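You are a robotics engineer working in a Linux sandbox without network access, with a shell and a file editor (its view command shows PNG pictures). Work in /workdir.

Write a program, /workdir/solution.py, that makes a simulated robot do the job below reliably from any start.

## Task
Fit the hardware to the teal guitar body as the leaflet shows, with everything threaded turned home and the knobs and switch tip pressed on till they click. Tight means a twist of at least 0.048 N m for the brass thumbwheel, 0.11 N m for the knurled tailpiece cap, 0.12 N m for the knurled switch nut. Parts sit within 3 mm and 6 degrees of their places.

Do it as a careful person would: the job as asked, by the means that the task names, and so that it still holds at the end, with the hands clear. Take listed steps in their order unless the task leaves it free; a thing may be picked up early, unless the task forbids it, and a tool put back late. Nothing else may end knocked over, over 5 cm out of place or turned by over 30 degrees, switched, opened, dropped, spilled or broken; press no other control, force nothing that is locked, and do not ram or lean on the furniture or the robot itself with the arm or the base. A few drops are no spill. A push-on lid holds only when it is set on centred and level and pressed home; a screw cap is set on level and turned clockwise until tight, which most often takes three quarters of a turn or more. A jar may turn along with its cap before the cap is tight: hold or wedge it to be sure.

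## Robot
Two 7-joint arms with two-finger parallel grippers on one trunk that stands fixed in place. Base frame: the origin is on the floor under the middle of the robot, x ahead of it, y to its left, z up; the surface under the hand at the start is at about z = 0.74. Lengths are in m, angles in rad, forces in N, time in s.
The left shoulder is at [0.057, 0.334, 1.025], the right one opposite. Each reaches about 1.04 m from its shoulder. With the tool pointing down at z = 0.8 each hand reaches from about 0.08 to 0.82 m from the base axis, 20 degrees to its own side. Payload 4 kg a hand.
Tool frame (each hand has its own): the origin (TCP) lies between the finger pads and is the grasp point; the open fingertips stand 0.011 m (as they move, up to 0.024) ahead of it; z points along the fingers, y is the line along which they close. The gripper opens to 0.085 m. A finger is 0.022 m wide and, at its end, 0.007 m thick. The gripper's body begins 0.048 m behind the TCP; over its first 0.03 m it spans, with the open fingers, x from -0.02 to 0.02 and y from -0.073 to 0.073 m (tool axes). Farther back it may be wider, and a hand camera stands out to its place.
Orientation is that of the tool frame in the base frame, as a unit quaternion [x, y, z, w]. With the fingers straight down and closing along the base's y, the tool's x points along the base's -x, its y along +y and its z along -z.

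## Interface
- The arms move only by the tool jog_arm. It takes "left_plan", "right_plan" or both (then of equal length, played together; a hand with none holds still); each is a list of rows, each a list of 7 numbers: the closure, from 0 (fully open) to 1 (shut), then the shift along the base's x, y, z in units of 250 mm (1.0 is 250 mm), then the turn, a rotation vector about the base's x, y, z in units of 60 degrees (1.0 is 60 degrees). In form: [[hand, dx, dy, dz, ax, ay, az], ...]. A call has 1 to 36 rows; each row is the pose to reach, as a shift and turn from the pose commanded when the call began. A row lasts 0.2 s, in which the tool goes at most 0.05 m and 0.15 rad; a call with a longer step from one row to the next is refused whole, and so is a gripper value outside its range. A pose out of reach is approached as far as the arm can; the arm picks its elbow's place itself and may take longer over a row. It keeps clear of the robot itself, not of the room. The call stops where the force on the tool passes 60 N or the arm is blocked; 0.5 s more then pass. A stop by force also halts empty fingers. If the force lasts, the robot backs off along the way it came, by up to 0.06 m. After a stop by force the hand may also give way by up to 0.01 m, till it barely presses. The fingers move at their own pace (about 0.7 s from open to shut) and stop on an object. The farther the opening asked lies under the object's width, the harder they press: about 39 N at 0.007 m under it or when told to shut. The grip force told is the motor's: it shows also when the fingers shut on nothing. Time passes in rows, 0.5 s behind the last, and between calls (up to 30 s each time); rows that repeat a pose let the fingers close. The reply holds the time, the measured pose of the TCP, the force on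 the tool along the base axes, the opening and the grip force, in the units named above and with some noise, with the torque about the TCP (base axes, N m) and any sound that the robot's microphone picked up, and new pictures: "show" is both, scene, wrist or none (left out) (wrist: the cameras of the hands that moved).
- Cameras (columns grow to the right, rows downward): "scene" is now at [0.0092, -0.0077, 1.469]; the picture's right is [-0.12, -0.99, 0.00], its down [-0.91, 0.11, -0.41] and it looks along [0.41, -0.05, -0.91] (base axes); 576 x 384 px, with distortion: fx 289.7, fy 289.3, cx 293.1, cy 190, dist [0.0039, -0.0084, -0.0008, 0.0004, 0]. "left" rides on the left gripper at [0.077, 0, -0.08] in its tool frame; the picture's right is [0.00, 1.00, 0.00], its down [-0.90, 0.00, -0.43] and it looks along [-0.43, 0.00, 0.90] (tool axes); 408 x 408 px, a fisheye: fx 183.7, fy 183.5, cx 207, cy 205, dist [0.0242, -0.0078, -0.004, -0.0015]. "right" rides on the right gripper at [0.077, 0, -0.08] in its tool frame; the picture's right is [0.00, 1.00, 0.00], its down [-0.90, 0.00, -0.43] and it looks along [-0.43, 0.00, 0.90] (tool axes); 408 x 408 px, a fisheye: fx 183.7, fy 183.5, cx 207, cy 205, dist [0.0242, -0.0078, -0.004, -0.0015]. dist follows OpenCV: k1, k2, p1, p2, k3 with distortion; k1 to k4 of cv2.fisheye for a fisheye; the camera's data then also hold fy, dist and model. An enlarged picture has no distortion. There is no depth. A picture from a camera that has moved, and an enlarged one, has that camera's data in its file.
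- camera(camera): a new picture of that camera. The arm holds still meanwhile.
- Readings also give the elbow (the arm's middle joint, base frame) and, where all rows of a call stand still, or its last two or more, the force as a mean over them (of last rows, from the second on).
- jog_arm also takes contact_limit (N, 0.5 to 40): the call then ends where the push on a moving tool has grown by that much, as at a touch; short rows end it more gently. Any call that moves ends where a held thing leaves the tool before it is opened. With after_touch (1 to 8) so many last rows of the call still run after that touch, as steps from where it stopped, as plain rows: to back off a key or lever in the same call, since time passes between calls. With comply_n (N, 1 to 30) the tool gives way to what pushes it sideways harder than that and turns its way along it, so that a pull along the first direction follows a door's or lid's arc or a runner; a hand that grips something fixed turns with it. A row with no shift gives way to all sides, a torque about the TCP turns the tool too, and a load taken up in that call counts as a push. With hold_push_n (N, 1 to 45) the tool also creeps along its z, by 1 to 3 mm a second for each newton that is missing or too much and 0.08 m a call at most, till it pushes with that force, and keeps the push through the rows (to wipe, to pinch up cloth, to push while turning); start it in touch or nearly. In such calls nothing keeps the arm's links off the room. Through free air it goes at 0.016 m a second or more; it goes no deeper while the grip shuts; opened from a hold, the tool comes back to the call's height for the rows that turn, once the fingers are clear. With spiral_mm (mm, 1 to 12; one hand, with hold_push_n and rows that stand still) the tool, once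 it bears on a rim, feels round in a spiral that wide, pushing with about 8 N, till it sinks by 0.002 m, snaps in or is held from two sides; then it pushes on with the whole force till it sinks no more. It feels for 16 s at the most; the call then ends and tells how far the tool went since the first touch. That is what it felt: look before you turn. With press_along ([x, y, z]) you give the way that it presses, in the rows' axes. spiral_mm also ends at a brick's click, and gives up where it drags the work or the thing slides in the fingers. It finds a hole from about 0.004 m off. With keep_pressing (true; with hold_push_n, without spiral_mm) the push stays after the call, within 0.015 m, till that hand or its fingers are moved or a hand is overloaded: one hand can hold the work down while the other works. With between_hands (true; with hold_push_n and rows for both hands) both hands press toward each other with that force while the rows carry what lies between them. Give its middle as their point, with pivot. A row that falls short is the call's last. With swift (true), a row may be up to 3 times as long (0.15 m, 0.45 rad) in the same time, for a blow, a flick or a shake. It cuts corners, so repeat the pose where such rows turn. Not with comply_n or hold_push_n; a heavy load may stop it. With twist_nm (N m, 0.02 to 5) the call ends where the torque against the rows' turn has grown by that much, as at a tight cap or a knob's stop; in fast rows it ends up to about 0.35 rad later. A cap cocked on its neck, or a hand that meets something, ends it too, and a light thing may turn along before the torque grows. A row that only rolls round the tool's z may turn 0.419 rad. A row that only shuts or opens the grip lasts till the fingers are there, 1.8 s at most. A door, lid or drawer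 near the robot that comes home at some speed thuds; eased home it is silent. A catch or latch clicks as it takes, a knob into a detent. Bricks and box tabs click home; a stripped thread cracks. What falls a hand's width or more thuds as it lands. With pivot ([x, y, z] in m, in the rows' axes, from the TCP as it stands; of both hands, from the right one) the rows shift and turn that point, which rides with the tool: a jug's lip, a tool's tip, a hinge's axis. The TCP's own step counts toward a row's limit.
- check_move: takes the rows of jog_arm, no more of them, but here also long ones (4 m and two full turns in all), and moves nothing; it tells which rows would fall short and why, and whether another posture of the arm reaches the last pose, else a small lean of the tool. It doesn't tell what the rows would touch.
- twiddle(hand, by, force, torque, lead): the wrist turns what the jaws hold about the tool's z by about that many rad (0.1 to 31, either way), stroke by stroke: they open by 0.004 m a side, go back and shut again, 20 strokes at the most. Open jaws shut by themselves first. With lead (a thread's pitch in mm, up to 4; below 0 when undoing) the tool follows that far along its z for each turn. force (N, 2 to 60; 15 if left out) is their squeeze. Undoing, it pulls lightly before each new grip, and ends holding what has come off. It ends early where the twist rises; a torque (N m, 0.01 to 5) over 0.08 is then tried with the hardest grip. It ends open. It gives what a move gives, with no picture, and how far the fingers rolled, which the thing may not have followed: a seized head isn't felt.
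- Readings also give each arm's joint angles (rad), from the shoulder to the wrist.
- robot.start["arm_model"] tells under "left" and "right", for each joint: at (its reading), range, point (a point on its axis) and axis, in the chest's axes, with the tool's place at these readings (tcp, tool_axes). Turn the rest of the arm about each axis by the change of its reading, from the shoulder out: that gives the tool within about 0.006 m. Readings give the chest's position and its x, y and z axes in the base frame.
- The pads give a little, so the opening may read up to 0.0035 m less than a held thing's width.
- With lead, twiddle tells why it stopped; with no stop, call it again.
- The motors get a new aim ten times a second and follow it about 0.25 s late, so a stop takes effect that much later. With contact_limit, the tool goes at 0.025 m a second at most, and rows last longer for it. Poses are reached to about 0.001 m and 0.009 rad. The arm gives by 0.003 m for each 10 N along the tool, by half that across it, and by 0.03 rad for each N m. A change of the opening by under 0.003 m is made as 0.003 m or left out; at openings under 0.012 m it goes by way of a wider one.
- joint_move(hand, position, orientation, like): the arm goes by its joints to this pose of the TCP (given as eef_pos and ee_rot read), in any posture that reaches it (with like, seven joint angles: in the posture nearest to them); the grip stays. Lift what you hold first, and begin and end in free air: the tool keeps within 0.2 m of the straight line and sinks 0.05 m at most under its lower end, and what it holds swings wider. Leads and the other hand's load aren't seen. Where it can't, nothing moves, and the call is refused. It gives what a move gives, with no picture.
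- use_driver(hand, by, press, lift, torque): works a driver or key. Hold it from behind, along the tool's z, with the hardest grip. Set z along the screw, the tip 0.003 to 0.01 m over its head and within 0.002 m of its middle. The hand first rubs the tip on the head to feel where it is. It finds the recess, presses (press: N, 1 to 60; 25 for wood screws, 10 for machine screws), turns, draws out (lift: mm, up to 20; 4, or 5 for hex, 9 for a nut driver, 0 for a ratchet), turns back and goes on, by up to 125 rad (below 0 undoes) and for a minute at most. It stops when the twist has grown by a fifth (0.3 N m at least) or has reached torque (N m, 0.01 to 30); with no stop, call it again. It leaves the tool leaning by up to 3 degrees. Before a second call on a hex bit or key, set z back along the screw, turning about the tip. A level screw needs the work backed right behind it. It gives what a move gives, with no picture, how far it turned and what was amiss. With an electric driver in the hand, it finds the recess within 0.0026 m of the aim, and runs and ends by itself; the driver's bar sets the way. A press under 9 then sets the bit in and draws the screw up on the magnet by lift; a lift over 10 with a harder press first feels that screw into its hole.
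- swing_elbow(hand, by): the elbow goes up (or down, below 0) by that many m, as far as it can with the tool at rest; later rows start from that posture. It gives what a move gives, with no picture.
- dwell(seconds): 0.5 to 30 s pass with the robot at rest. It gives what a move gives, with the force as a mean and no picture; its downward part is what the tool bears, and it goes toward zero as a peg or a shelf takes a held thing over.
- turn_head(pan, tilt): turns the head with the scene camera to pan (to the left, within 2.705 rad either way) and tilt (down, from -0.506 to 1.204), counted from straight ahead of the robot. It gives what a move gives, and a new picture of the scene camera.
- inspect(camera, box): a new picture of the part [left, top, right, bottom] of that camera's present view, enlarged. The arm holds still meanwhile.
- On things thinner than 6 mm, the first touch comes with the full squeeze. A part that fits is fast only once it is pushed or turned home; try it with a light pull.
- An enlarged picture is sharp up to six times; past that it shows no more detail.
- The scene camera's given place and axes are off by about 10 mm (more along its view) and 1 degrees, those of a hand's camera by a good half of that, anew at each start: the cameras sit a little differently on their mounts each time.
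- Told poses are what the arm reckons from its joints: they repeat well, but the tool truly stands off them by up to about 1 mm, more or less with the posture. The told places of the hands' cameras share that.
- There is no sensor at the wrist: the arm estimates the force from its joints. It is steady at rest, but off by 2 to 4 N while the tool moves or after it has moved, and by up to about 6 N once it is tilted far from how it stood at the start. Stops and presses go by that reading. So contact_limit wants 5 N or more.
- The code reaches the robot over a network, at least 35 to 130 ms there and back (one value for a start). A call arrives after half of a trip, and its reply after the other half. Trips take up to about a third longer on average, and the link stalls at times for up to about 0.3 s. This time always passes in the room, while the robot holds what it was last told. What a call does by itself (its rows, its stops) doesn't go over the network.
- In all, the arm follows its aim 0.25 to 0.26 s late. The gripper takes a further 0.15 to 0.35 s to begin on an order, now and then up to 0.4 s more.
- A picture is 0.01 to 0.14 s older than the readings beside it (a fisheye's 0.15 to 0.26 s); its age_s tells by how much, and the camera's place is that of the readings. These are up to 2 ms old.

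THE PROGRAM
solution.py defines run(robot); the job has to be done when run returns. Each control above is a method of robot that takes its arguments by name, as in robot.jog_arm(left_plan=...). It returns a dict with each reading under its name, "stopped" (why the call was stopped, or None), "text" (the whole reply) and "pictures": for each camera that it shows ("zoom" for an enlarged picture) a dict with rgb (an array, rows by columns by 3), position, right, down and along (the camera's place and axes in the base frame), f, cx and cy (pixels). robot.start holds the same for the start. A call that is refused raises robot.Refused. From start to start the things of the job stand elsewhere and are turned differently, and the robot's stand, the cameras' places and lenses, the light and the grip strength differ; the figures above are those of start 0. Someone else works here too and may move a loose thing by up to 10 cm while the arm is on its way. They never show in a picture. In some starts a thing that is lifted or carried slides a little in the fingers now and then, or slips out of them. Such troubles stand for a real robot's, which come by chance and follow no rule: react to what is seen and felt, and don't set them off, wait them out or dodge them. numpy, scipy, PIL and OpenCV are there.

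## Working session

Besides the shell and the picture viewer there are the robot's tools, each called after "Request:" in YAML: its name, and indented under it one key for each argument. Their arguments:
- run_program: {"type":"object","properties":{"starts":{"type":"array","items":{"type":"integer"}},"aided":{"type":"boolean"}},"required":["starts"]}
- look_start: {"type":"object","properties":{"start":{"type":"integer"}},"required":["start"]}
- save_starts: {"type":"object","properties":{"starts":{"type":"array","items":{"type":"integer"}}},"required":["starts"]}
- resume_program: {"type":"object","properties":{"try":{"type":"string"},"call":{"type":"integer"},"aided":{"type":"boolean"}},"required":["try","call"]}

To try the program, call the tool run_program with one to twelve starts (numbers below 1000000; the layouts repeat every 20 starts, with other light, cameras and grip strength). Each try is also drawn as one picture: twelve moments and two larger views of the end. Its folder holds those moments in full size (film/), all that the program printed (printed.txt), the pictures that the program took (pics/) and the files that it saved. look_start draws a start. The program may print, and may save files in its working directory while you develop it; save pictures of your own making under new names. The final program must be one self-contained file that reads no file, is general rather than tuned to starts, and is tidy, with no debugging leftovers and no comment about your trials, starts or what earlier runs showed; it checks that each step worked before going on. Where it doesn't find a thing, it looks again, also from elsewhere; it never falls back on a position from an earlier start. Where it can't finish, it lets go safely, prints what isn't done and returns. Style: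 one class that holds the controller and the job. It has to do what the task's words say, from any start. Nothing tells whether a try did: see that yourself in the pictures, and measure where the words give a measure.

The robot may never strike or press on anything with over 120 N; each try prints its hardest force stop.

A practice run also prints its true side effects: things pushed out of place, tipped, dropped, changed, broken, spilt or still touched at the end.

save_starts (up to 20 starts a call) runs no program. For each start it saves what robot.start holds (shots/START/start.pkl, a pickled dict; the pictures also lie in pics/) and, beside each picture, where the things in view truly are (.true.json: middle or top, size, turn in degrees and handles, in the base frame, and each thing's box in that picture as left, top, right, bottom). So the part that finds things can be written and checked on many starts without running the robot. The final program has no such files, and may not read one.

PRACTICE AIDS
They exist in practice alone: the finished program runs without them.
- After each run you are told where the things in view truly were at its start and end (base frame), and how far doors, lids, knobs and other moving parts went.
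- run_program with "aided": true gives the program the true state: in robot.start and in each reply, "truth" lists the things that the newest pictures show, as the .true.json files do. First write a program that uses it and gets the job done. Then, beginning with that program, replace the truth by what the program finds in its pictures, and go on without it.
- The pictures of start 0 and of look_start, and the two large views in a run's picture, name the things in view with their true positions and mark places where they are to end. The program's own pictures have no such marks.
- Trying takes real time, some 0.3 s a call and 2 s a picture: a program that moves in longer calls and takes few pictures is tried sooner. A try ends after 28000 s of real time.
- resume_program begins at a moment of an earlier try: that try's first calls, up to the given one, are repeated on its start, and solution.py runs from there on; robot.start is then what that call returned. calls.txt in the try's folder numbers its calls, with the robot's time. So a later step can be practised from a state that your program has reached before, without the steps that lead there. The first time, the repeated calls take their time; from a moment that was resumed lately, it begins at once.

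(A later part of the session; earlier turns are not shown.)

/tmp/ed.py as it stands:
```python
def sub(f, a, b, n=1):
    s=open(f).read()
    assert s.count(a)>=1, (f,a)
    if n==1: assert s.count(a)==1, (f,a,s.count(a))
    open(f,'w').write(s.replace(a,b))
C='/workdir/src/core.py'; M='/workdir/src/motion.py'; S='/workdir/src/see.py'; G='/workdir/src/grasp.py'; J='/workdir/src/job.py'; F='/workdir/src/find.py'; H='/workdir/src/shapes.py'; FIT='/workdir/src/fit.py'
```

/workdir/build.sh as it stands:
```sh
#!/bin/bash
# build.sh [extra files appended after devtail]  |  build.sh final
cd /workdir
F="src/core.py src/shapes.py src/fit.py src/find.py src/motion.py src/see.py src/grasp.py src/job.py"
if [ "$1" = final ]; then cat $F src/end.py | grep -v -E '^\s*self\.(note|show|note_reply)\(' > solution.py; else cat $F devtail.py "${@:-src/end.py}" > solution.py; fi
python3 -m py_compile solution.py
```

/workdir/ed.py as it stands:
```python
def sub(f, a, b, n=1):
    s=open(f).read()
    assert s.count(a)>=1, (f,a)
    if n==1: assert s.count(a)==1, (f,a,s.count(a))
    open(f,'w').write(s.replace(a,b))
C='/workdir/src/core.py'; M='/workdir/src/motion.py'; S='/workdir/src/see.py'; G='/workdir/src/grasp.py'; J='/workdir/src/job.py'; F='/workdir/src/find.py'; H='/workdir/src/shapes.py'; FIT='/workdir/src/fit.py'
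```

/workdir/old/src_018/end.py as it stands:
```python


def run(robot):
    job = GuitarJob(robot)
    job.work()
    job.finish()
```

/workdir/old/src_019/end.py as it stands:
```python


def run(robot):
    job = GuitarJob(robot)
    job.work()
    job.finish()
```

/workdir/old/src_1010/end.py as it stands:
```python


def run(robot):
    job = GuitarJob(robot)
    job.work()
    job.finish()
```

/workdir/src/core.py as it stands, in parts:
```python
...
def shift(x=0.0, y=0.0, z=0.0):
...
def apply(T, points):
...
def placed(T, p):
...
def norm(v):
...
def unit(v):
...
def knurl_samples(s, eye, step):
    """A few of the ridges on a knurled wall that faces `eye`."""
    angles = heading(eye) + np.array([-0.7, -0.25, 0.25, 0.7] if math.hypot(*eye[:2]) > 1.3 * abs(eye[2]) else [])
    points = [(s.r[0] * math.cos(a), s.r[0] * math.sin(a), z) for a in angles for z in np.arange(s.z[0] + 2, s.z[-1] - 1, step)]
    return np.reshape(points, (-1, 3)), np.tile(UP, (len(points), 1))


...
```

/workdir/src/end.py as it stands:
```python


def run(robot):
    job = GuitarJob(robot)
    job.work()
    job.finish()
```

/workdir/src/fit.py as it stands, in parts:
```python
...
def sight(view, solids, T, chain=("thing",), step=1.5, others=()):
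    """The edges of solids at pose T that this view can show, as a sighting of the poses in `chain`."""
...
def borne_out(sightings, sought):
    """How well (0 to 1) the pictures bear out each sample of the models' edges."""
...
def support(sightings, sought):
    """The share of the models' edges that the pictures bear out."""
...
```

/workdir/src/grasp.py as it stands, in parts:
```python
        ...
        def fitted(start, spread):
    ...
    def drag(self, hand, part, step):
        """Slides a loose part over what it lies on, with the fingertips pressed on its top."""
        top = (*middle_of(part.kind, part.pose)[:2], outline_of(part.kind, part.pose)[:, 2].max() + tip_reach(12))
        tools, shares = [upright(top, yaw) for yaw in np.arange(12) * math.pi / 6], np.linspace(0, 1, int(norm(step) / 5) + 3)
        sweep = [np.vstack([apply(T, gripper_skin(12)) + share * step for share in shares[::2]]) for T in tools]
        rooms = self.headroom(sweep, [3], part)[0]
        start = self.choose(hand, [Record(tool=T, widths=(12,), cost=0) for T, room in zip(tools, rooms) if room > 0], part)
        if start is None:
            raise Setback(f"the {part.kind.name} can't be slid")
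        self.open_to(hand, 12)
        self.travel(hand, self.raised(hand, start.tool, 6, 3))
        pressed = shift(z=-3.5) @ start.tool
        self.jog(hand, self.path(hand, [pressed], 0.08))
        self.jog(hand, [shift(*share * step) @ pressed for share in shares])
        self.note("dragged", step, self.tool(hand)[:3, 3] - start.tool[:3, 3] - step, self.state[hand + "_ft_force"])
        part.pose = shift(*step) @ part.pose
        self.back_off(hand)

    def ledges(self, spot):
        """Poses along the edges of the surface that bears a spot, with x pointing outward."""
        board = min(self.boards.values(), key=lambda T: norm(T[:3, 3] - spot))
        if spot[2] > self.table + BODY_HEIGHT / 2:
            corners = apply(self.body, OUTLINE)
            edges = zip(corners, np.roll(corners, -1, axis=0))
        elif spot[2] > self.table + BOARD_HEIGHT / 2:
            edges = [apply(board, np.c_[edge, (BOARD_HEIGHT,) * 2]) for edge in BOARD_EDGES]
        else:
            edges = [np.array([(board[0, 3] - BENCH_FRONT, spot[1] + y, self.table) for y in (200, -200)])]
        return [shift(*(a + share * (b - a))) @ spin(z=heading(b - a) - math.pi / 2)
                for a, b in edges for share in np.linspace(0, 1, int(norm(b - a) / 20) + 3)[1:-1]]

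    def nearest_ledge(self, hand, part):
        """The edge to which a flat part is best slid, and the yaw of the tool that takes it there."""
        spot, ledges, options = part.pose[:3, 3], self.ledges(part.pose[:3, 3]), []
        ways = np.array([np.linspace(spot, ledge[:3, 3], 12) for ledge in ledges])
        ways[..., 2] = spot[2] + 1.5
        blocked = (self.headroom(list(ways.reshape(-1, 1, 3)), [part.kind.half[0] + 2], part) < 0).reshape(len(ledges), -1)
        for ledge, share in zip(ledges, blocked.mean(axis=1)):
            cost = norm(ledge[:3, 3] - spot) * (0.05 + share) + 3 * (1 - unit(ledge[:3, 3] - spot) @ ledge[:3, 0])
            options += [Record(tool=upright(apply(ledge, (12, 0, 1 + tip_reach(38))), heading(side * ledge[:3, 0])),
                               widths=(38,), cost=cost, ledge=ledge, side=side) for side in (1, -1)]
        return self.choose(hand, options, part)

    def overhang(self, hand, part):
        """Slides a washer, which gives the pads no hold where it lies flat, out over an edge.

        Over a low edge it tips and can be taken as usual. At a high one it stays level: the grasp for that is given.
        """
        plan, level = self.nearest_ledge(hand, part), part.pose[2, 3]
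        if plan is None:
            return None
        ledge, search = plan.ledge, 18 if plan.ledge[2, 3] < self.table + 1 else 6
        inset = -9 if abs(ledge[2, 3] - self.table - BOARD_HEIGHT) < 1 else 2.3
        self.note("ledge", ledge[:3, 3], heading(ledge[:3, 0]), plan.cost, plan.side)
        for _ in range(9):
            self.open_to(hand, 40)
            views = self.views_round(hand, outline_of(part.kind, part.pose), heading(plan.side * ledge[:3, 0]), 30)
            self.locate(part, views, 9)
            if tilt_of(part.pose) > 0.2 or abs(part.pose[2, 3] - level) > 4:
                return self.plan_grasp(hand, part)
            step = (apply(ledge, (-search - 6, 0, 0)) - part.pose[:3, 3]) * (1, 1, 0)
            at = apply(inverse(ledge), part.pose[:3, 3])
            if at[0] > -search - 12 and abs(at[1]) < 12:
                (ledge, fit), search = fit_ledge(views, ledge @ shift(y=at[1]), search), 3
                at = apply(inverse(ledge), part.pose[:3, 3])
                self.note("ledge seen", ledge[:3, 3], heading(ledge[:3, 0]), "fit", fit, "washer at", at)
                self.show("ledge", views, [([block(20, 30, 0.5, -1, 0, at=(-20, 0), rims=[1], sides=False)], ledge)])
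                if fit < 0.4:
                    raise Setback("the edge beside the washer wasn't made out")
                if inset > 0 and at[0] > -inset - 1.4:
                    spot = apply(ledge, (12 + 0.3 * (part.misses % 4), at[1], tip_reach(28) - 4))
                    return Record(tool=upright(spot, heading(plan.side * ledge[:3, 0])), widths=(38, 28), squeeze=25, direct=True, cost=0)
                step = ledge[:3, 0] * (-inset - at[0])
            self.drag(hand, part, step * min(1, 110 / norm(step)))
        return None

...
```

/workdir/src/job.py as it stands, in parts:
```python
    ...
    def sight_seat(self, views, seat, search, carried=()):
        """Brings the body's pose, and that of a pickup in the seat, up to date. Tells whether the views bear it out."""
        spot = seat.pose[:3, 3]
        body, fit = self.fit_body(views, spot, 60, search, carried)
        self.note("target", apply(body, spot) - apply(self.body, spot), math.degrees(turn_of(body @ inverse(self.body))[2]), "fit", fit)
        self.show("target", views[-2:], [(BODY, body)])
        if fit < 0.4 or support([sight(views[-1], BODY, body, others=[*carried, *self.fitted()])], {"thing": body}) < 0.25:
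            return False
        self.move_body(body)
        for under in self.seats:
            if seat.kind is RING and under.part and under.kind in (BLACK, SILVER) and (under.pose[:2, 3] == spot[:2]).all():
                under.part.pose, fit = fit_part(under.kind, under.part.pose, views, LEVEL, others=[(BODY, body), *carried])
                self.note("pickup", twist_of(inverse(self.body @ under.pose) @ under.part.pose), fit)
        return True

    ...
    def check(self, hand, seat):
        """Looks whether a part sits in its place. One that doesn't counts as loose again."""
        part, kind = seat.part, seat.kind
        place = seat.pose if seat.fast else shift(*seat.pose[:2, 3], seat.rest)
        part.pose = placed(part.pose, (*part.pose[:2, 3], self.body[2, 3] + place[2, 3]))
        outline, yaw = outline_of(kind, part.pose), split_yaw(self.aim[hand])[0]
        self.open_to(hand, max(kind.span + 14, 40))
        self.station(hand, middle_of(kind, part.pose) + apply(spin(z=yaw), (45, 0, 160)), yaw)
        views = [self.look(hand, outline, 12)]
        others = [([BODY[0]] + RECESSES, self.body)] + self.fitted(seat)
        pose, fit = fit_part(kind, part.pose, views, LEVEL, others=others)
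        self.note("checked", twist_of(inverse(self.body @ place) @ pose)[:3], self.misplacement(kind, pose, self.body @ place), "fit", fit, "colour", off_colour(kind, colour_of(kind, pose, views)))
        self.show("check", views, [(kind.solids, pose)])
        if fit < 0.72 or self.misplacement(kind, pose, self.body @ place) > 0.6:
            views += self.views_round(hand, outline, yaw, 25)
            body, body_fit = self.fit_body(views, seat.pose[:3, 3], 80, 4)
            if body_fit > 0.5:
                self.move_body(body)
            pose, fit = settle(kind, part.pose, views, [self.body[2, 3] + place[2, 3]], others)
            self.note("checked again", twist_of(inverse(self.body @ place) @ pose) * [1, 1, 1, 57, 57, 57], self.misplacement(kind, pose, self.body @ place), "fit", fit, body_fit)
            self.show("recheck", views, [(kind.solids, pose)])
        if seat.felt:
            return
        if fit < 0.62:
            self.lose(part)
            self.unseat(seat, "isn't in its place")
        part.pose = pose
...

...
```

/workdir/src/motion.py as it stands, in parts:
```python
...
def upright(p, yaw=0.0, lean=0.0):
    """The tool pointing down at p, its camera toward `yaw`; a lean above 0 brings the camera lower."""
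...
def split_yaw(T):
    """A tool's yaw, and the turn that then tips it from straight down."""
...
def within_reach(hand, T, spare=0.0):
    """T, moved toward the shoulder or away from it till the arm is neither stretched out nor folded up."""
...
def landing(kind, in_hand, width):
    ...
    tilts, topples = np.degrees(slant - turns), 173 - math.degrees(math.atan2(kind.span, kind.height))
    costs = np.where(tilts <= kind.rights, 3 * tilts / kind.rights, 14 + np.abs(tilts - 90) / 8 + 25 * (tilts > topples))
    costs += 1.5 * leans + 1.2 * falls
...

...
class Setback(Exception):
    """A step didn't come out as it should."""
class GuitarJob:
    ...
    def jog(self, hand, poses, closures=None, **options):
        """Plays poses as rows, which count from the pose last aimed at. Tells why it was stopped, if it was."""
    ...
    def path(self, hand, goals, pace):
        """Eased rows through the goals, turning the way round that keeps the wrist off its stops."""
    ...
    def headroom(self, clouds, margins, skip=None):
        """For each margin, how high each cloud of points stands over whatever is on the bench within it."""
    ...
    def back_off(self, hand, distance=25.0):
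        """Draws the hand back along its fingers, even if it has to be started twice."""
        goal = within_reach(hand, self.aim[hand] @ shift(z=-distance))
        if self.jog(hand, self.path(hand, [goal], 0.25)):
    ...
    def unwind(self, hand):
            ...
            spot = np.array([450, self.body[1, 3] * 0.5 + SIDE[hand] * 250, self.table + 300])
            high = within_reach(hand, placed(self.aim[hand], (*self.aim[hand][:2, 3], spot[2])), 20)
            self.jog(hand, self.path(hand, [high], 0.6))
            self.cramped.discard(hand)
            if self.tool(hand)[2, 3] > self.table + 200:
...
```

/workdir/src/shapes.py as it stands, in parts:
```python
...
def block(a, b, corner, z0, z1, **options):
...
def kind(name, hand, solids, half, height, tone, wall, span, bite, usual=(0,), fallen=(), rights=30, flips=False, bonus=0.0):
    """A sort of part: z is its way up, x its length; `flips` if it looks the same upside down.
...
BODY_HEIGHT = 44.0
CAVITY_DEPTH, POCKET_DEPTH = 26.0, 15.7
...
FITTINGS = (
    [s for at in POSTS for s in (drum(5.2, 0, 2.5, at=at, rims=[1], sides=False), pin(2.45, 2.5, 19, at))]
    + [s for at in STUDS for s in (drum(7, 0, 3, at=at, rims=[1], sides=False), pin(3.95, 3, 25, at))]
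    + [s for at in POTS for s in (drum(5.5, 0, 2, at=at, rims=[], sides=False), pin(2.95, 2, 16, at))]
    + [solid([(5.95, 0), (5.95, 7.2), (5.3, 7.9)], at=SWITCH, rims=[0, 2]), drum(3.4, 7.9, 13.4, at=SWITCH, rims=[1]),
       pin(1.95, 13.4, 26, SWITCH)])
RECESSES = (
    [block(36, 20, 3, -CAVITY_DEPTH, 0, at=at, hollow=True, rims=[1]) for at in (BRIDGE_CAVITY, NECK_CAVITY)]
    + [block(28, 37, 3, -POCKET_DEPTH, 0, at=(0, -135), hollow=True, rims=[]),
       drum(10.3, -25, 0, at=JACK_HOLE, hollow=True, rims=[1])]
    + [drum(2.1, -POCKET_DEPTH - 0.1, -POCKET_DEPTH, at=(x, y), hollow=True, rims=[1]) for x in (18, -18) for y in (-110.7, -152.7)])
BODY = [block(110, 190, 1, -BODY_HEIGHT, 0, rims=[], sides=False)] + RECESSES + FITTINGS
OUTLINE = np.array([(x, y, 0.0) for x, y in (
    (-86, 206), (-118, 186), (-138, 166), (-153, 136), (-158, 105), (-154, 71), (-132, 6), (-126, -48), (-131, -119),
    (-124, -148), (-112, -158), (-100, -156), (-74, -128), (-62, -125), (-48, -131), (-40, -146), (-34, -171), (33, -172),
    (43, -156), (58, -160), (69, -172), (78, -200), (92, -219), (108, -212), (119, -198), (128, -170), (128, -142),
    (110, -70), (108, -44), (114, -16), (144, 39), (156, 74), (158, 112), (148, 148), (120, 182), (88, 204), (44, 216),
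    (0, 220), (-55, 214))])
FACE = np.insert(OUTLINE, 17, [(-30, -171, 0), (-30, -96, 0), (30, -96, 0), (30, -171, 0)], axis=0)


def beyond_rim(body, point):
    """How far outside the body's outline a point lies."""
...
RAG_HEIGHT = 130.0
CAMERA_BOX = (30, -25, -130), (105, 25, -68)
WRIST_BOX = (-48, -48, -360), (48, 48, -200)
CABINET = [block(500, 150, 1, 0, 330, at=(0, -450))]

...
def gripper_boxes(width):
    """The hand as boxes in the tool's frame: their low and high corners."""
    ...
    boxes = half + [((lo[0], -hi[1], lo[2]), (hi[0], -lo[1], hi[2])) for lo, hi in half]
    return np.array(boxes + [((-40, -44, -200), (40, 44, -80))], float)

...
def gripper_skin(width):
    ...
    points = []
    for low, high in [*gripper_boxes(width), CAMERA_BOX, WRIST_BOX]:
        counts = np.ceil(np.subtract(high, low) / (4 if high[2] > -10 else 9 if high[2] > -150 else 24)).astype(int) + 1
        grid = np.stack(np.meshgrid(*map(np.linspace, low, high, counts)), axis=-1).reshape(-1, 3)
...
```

```bash
cd /workdir && cp -r src old/src_024 && cat > /tmp/e.py <<'E'
exec(open('/workdir/ed.py').read())
# knurl threshold symmetric
sub(C,"1.3 * abs(eye[2]) else","1.3 * abs(eye[2] - s.z.mean()) else")
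# hand model
sub(H,"return np.array(boxes + [((-40, -44, -200), (40, 44, -80))], float)",
      "return np.array(boxes + [((-40, -44, -200), (40, 44, -80)), ((-57, -24, -124), (-30, 24, -84))], float)")
sub(H,"""CAMERA_BOX = (30, -25, -130), (105, 25, -68)
WRIST_BOX = (-48, -48, -360), (48, 48, -200)
""","""CAMERA_AND_WRIST = [((30, -25, -130), (105, 25, -68)), ((30, -46, -168), (88, 46, -140)), ((-48, -48, -360), (48, 48, -200))]
""")
sub(H,"[*gripper_boxes(width), CAMERA_BOX, WRIST_BOX]","[*gripper_boxes(width), *CAMERA_AND_WRIST]")
sub(H,"(4 if high[2] > -10 else 9 if high[2] > -150 else 24)","(4 if high[2] > -10 else 9 if high[2] > -130 else 24)")
# body wood
sub(H,"BODY = [block(110, 190, 1, -BODY_HEIGHT, 0, rims=[], sides=False)] + RECESSES + FITTINGS",
"""WOOD = [block(a, b, 1, -BODY_HEIGHT, 0, at=(0, y), rims=[], sides=False) for a, b, y in ((108, 156, 34), (33, 30, -141))] + RECESSES
BODY = WOOD + FITTINGS""")
sub(J,"[([BODY[0]] + RECESSES, self.body)]","[(WOOD, self.body)]")
s=open(H).read()
a=s.index("OUTLINE = np.array"); b=s.index("def beyond_rim")
s=s[:a]+'''OUTLINE = np.array([(x, y, 0.0) for x, y in (
    (33, -172), (43, -156), (58, -160), (69, -172), (78, -200), (92, -219), (108, -212), (119, -198), (128, -170), (128, -142),
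    (110, -70), (108, -44), (114, -16), (144, 39), (156, 74), (158, 112), (148, 148), (120, 182), (88, 204), (44, 216),
    (0, 220), (-55, 214), (-86, 206), (-118, 186), (-138, 166), (-153, 136), (-158, 105), (-154, 71), (-132, 6), (-126, -48),
    (-131, -119), (-124, -148), (-112, -158), (-100, -156), (-74, -128), (-62, -125), (-48, -131), (-40, -146), (-34, -171))])
FACE = np.vstack([OUTLINE, [(-30, -171, 0), (-30, -96, 0), (30, -96, 0), (30, -171, 0)]])
POCKET_MOUTH = [(-10, -171.5, -POCKET_DEPTH), (10, -171.5, -POCKET_DEPTH)]


'''+s[b:]
open(H,'w').write(s)
# ledges
sub(G,"""        if spot[2] > self.table + BODY_HEIGHT / 2:
            corners = apply(self.body, OUTLINE)
            edges = zip(corners, np.roll(corners, -1, axis=0))
""","""        if spot[2] > self.body[2, 3] - POCKET_DEPTH / 2:
            edges = zip(apply(self.body, OUTLINE), apply(self.body, OUTLINE[1:]))
        elif spot[2] > self.table + BODY_HEIGHT / 2:
            edges = [apply(self.body, POCKET_MOUTH)]
""")
sub(G,"""        ways = np.array([np.linspace(spot, ledge[:3, 3], 12) for ledge in ledges])
        ways[..., 2] = spot[2] + 1.5
        blocked = (self.headroom(list(ways.reshape(-1, 1, 3)), [part.kind.half[0] + 2], part) < 0).reshape(len(ledges), -1)
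        for ledge, share in zip(ledges, blocked.mean(axis=1)):
            cost = norm(ledge[:3, 3] - spot) * (0.05 + share) + 3 * (1 - unit(ledge[:3, 3] - spot) @ ledge[:3, 0])
""","""        ways = np.array([np.linspace(spot, ledge[:3, 3], 24) for ledge in ledges])
        ways[..., 2] = spot[2] + 1.5
        blocked = (self.headroom(list(ways.reshape(-1, 1, 3)), (14, 21), part) < 0).reshape(2, len(ledges), -1)
        for i, (ledge, share) in enumerate(zip(ledges, blocked.mean(axis=(0, 2)))):
            way = ledge[:3, 3] - spot
            cost = norm(way) * (0.05 + 3 * share) + 3 * (1 - unit(way) @ ledge[:3, 0]) + 3 * part.misses * math.sin(i * part.misses) ** 2
""")
sub(G,"""        if start is None:
            raise Setback(f"the {part.kind.name} can't be slid")""","""        if start is None:
            part.misses += 1
            raise Setback(f"the {part.kind.name} can't be slid")""")
sub(G,"pressed = shift(z=-3.5) @ start.tool","pressed = shift(z=-5.5) @ start.tool")
sub(G,"< 1 else 2.3","< 1 else 2.0")
sub(G,"at[0] > -inset - 1.4","at[0] > -inset - 1.2")
sub(G,"(12 + 0.3 * (part.misses % 4), at[1]","(12.5 + 0.5 * (part.misses % 3), at[1]")
# sight_seat
sub(J,"""        if fit < 0.4 or support([sight(views[-1], BODY, body, others=[*carried, *self.fitted()])], {"thing": body}) < 0.25:
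            return False
""","""        latest = borne_out([sight(views[-1], BODY, body, others=[*carried, *self.fitted()])], {"thing": body})
        if fit < 0.4 or (len(latest) >= 15 and latest.mean() < 0.25):
            return False
""")
# back off upward
sub(M,'''        """Draws the hand back along its fingers, even if it has to be started twice."""
        goal = within_reach(hand, self.aim[hand] @ shift(z=-distance))''','''        """Draws the hand back and up, keeping the pads in their planes, even if it has to be started twice."""
        goal = within_reach(hand, self.aim[hand] @ shift(distance * self.aim[hand][2, 0], 0, -distance))''')
sub(M,"""            high = within_reach(hand, placed(self.aim[hand], (*self.aim[hand][:2, 3], spot[2])), 20)
            self.jog(hand, self.path(hand, [high], 0.6))
""","""            high = within_reach(hand, upright((*self.aim[hand][:2, 3], spot[2]), split_yaw(self.aim[hand])[0]), 20)
            self.jog(hand, self.path(hand, [shift(z=40) @ self.aim[hand], high], 0.6))
""")
sub(M,"14 + np.abs(tilts - 90) / 8 + 25 * (tilts > topples))","np.where(tilts > topples, 70 - tilts / 8, 14 + np.abs(tilts - 90) / 8))")
E
python3 /tmp/e.py && grep -n "CAMERA_BOX\|WRIST_BOX\|BODY\[0\]" src/*.py; ./build.sh && (python3 mock0.py -c 2 4 7 > /tmp/a.txt 2>&1 & python3 mock0.py -c 8 15 16 > /tmp/b.txt 2>&1; wait; cat /tmp/a.txt /tmp/b.txt)
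```

```text
/workdir/solution.py:453: RuntimeWarning: divide by zero encountered in divide
  usable &= length > 0.03 * view.lens.fx / np.linalg.norm(seen, axis=1)
Setback: there was no room for the fingers at the tailpiece cap.
All parts are fitted.
START 2 calls 702 pics 148 sim 1011 cpu 76 plan 6.0 ["room ('left', ['pick'], 11)", "room ('right', ['pick'], 19)"]
All parts are fitted.
START 4 calls 671 pics 143 sim 971 cpu 62 plan 1.4 []
Setback: there was no room for the fingers at the tailpiece cap.
All parts are fitted.
START 7 calls 701 pics 148 sim 1008 cpu 82 plan 7.8 ["room ('left', ['pick'], 11)"]
/workdir/solution.py:453: RuntimeWarning: divide by zero encountered in divide
  usable &= length > 0.03 * view.lens.fx / np.linalg.norm(seen, axis=1)
All parts are fitted.
START 8 calls 671 pics 143 sim 963 cpu 57 plan 0.9 []
All parts are fitted.
START 15 calls 672 pics 143 sim 973 cpu 68 plan 1.3 []
Setback: there was no room for the fingers at the tailpiece cap.
All parts are fitted.
START 16 calls 683 pics 145 sim 973 cpu 79 plan 7.5 ["room ('left', ['pick'], 11)"]
```

```bash
cd /workdir && ./build.sh
```

```text
(no output)
```

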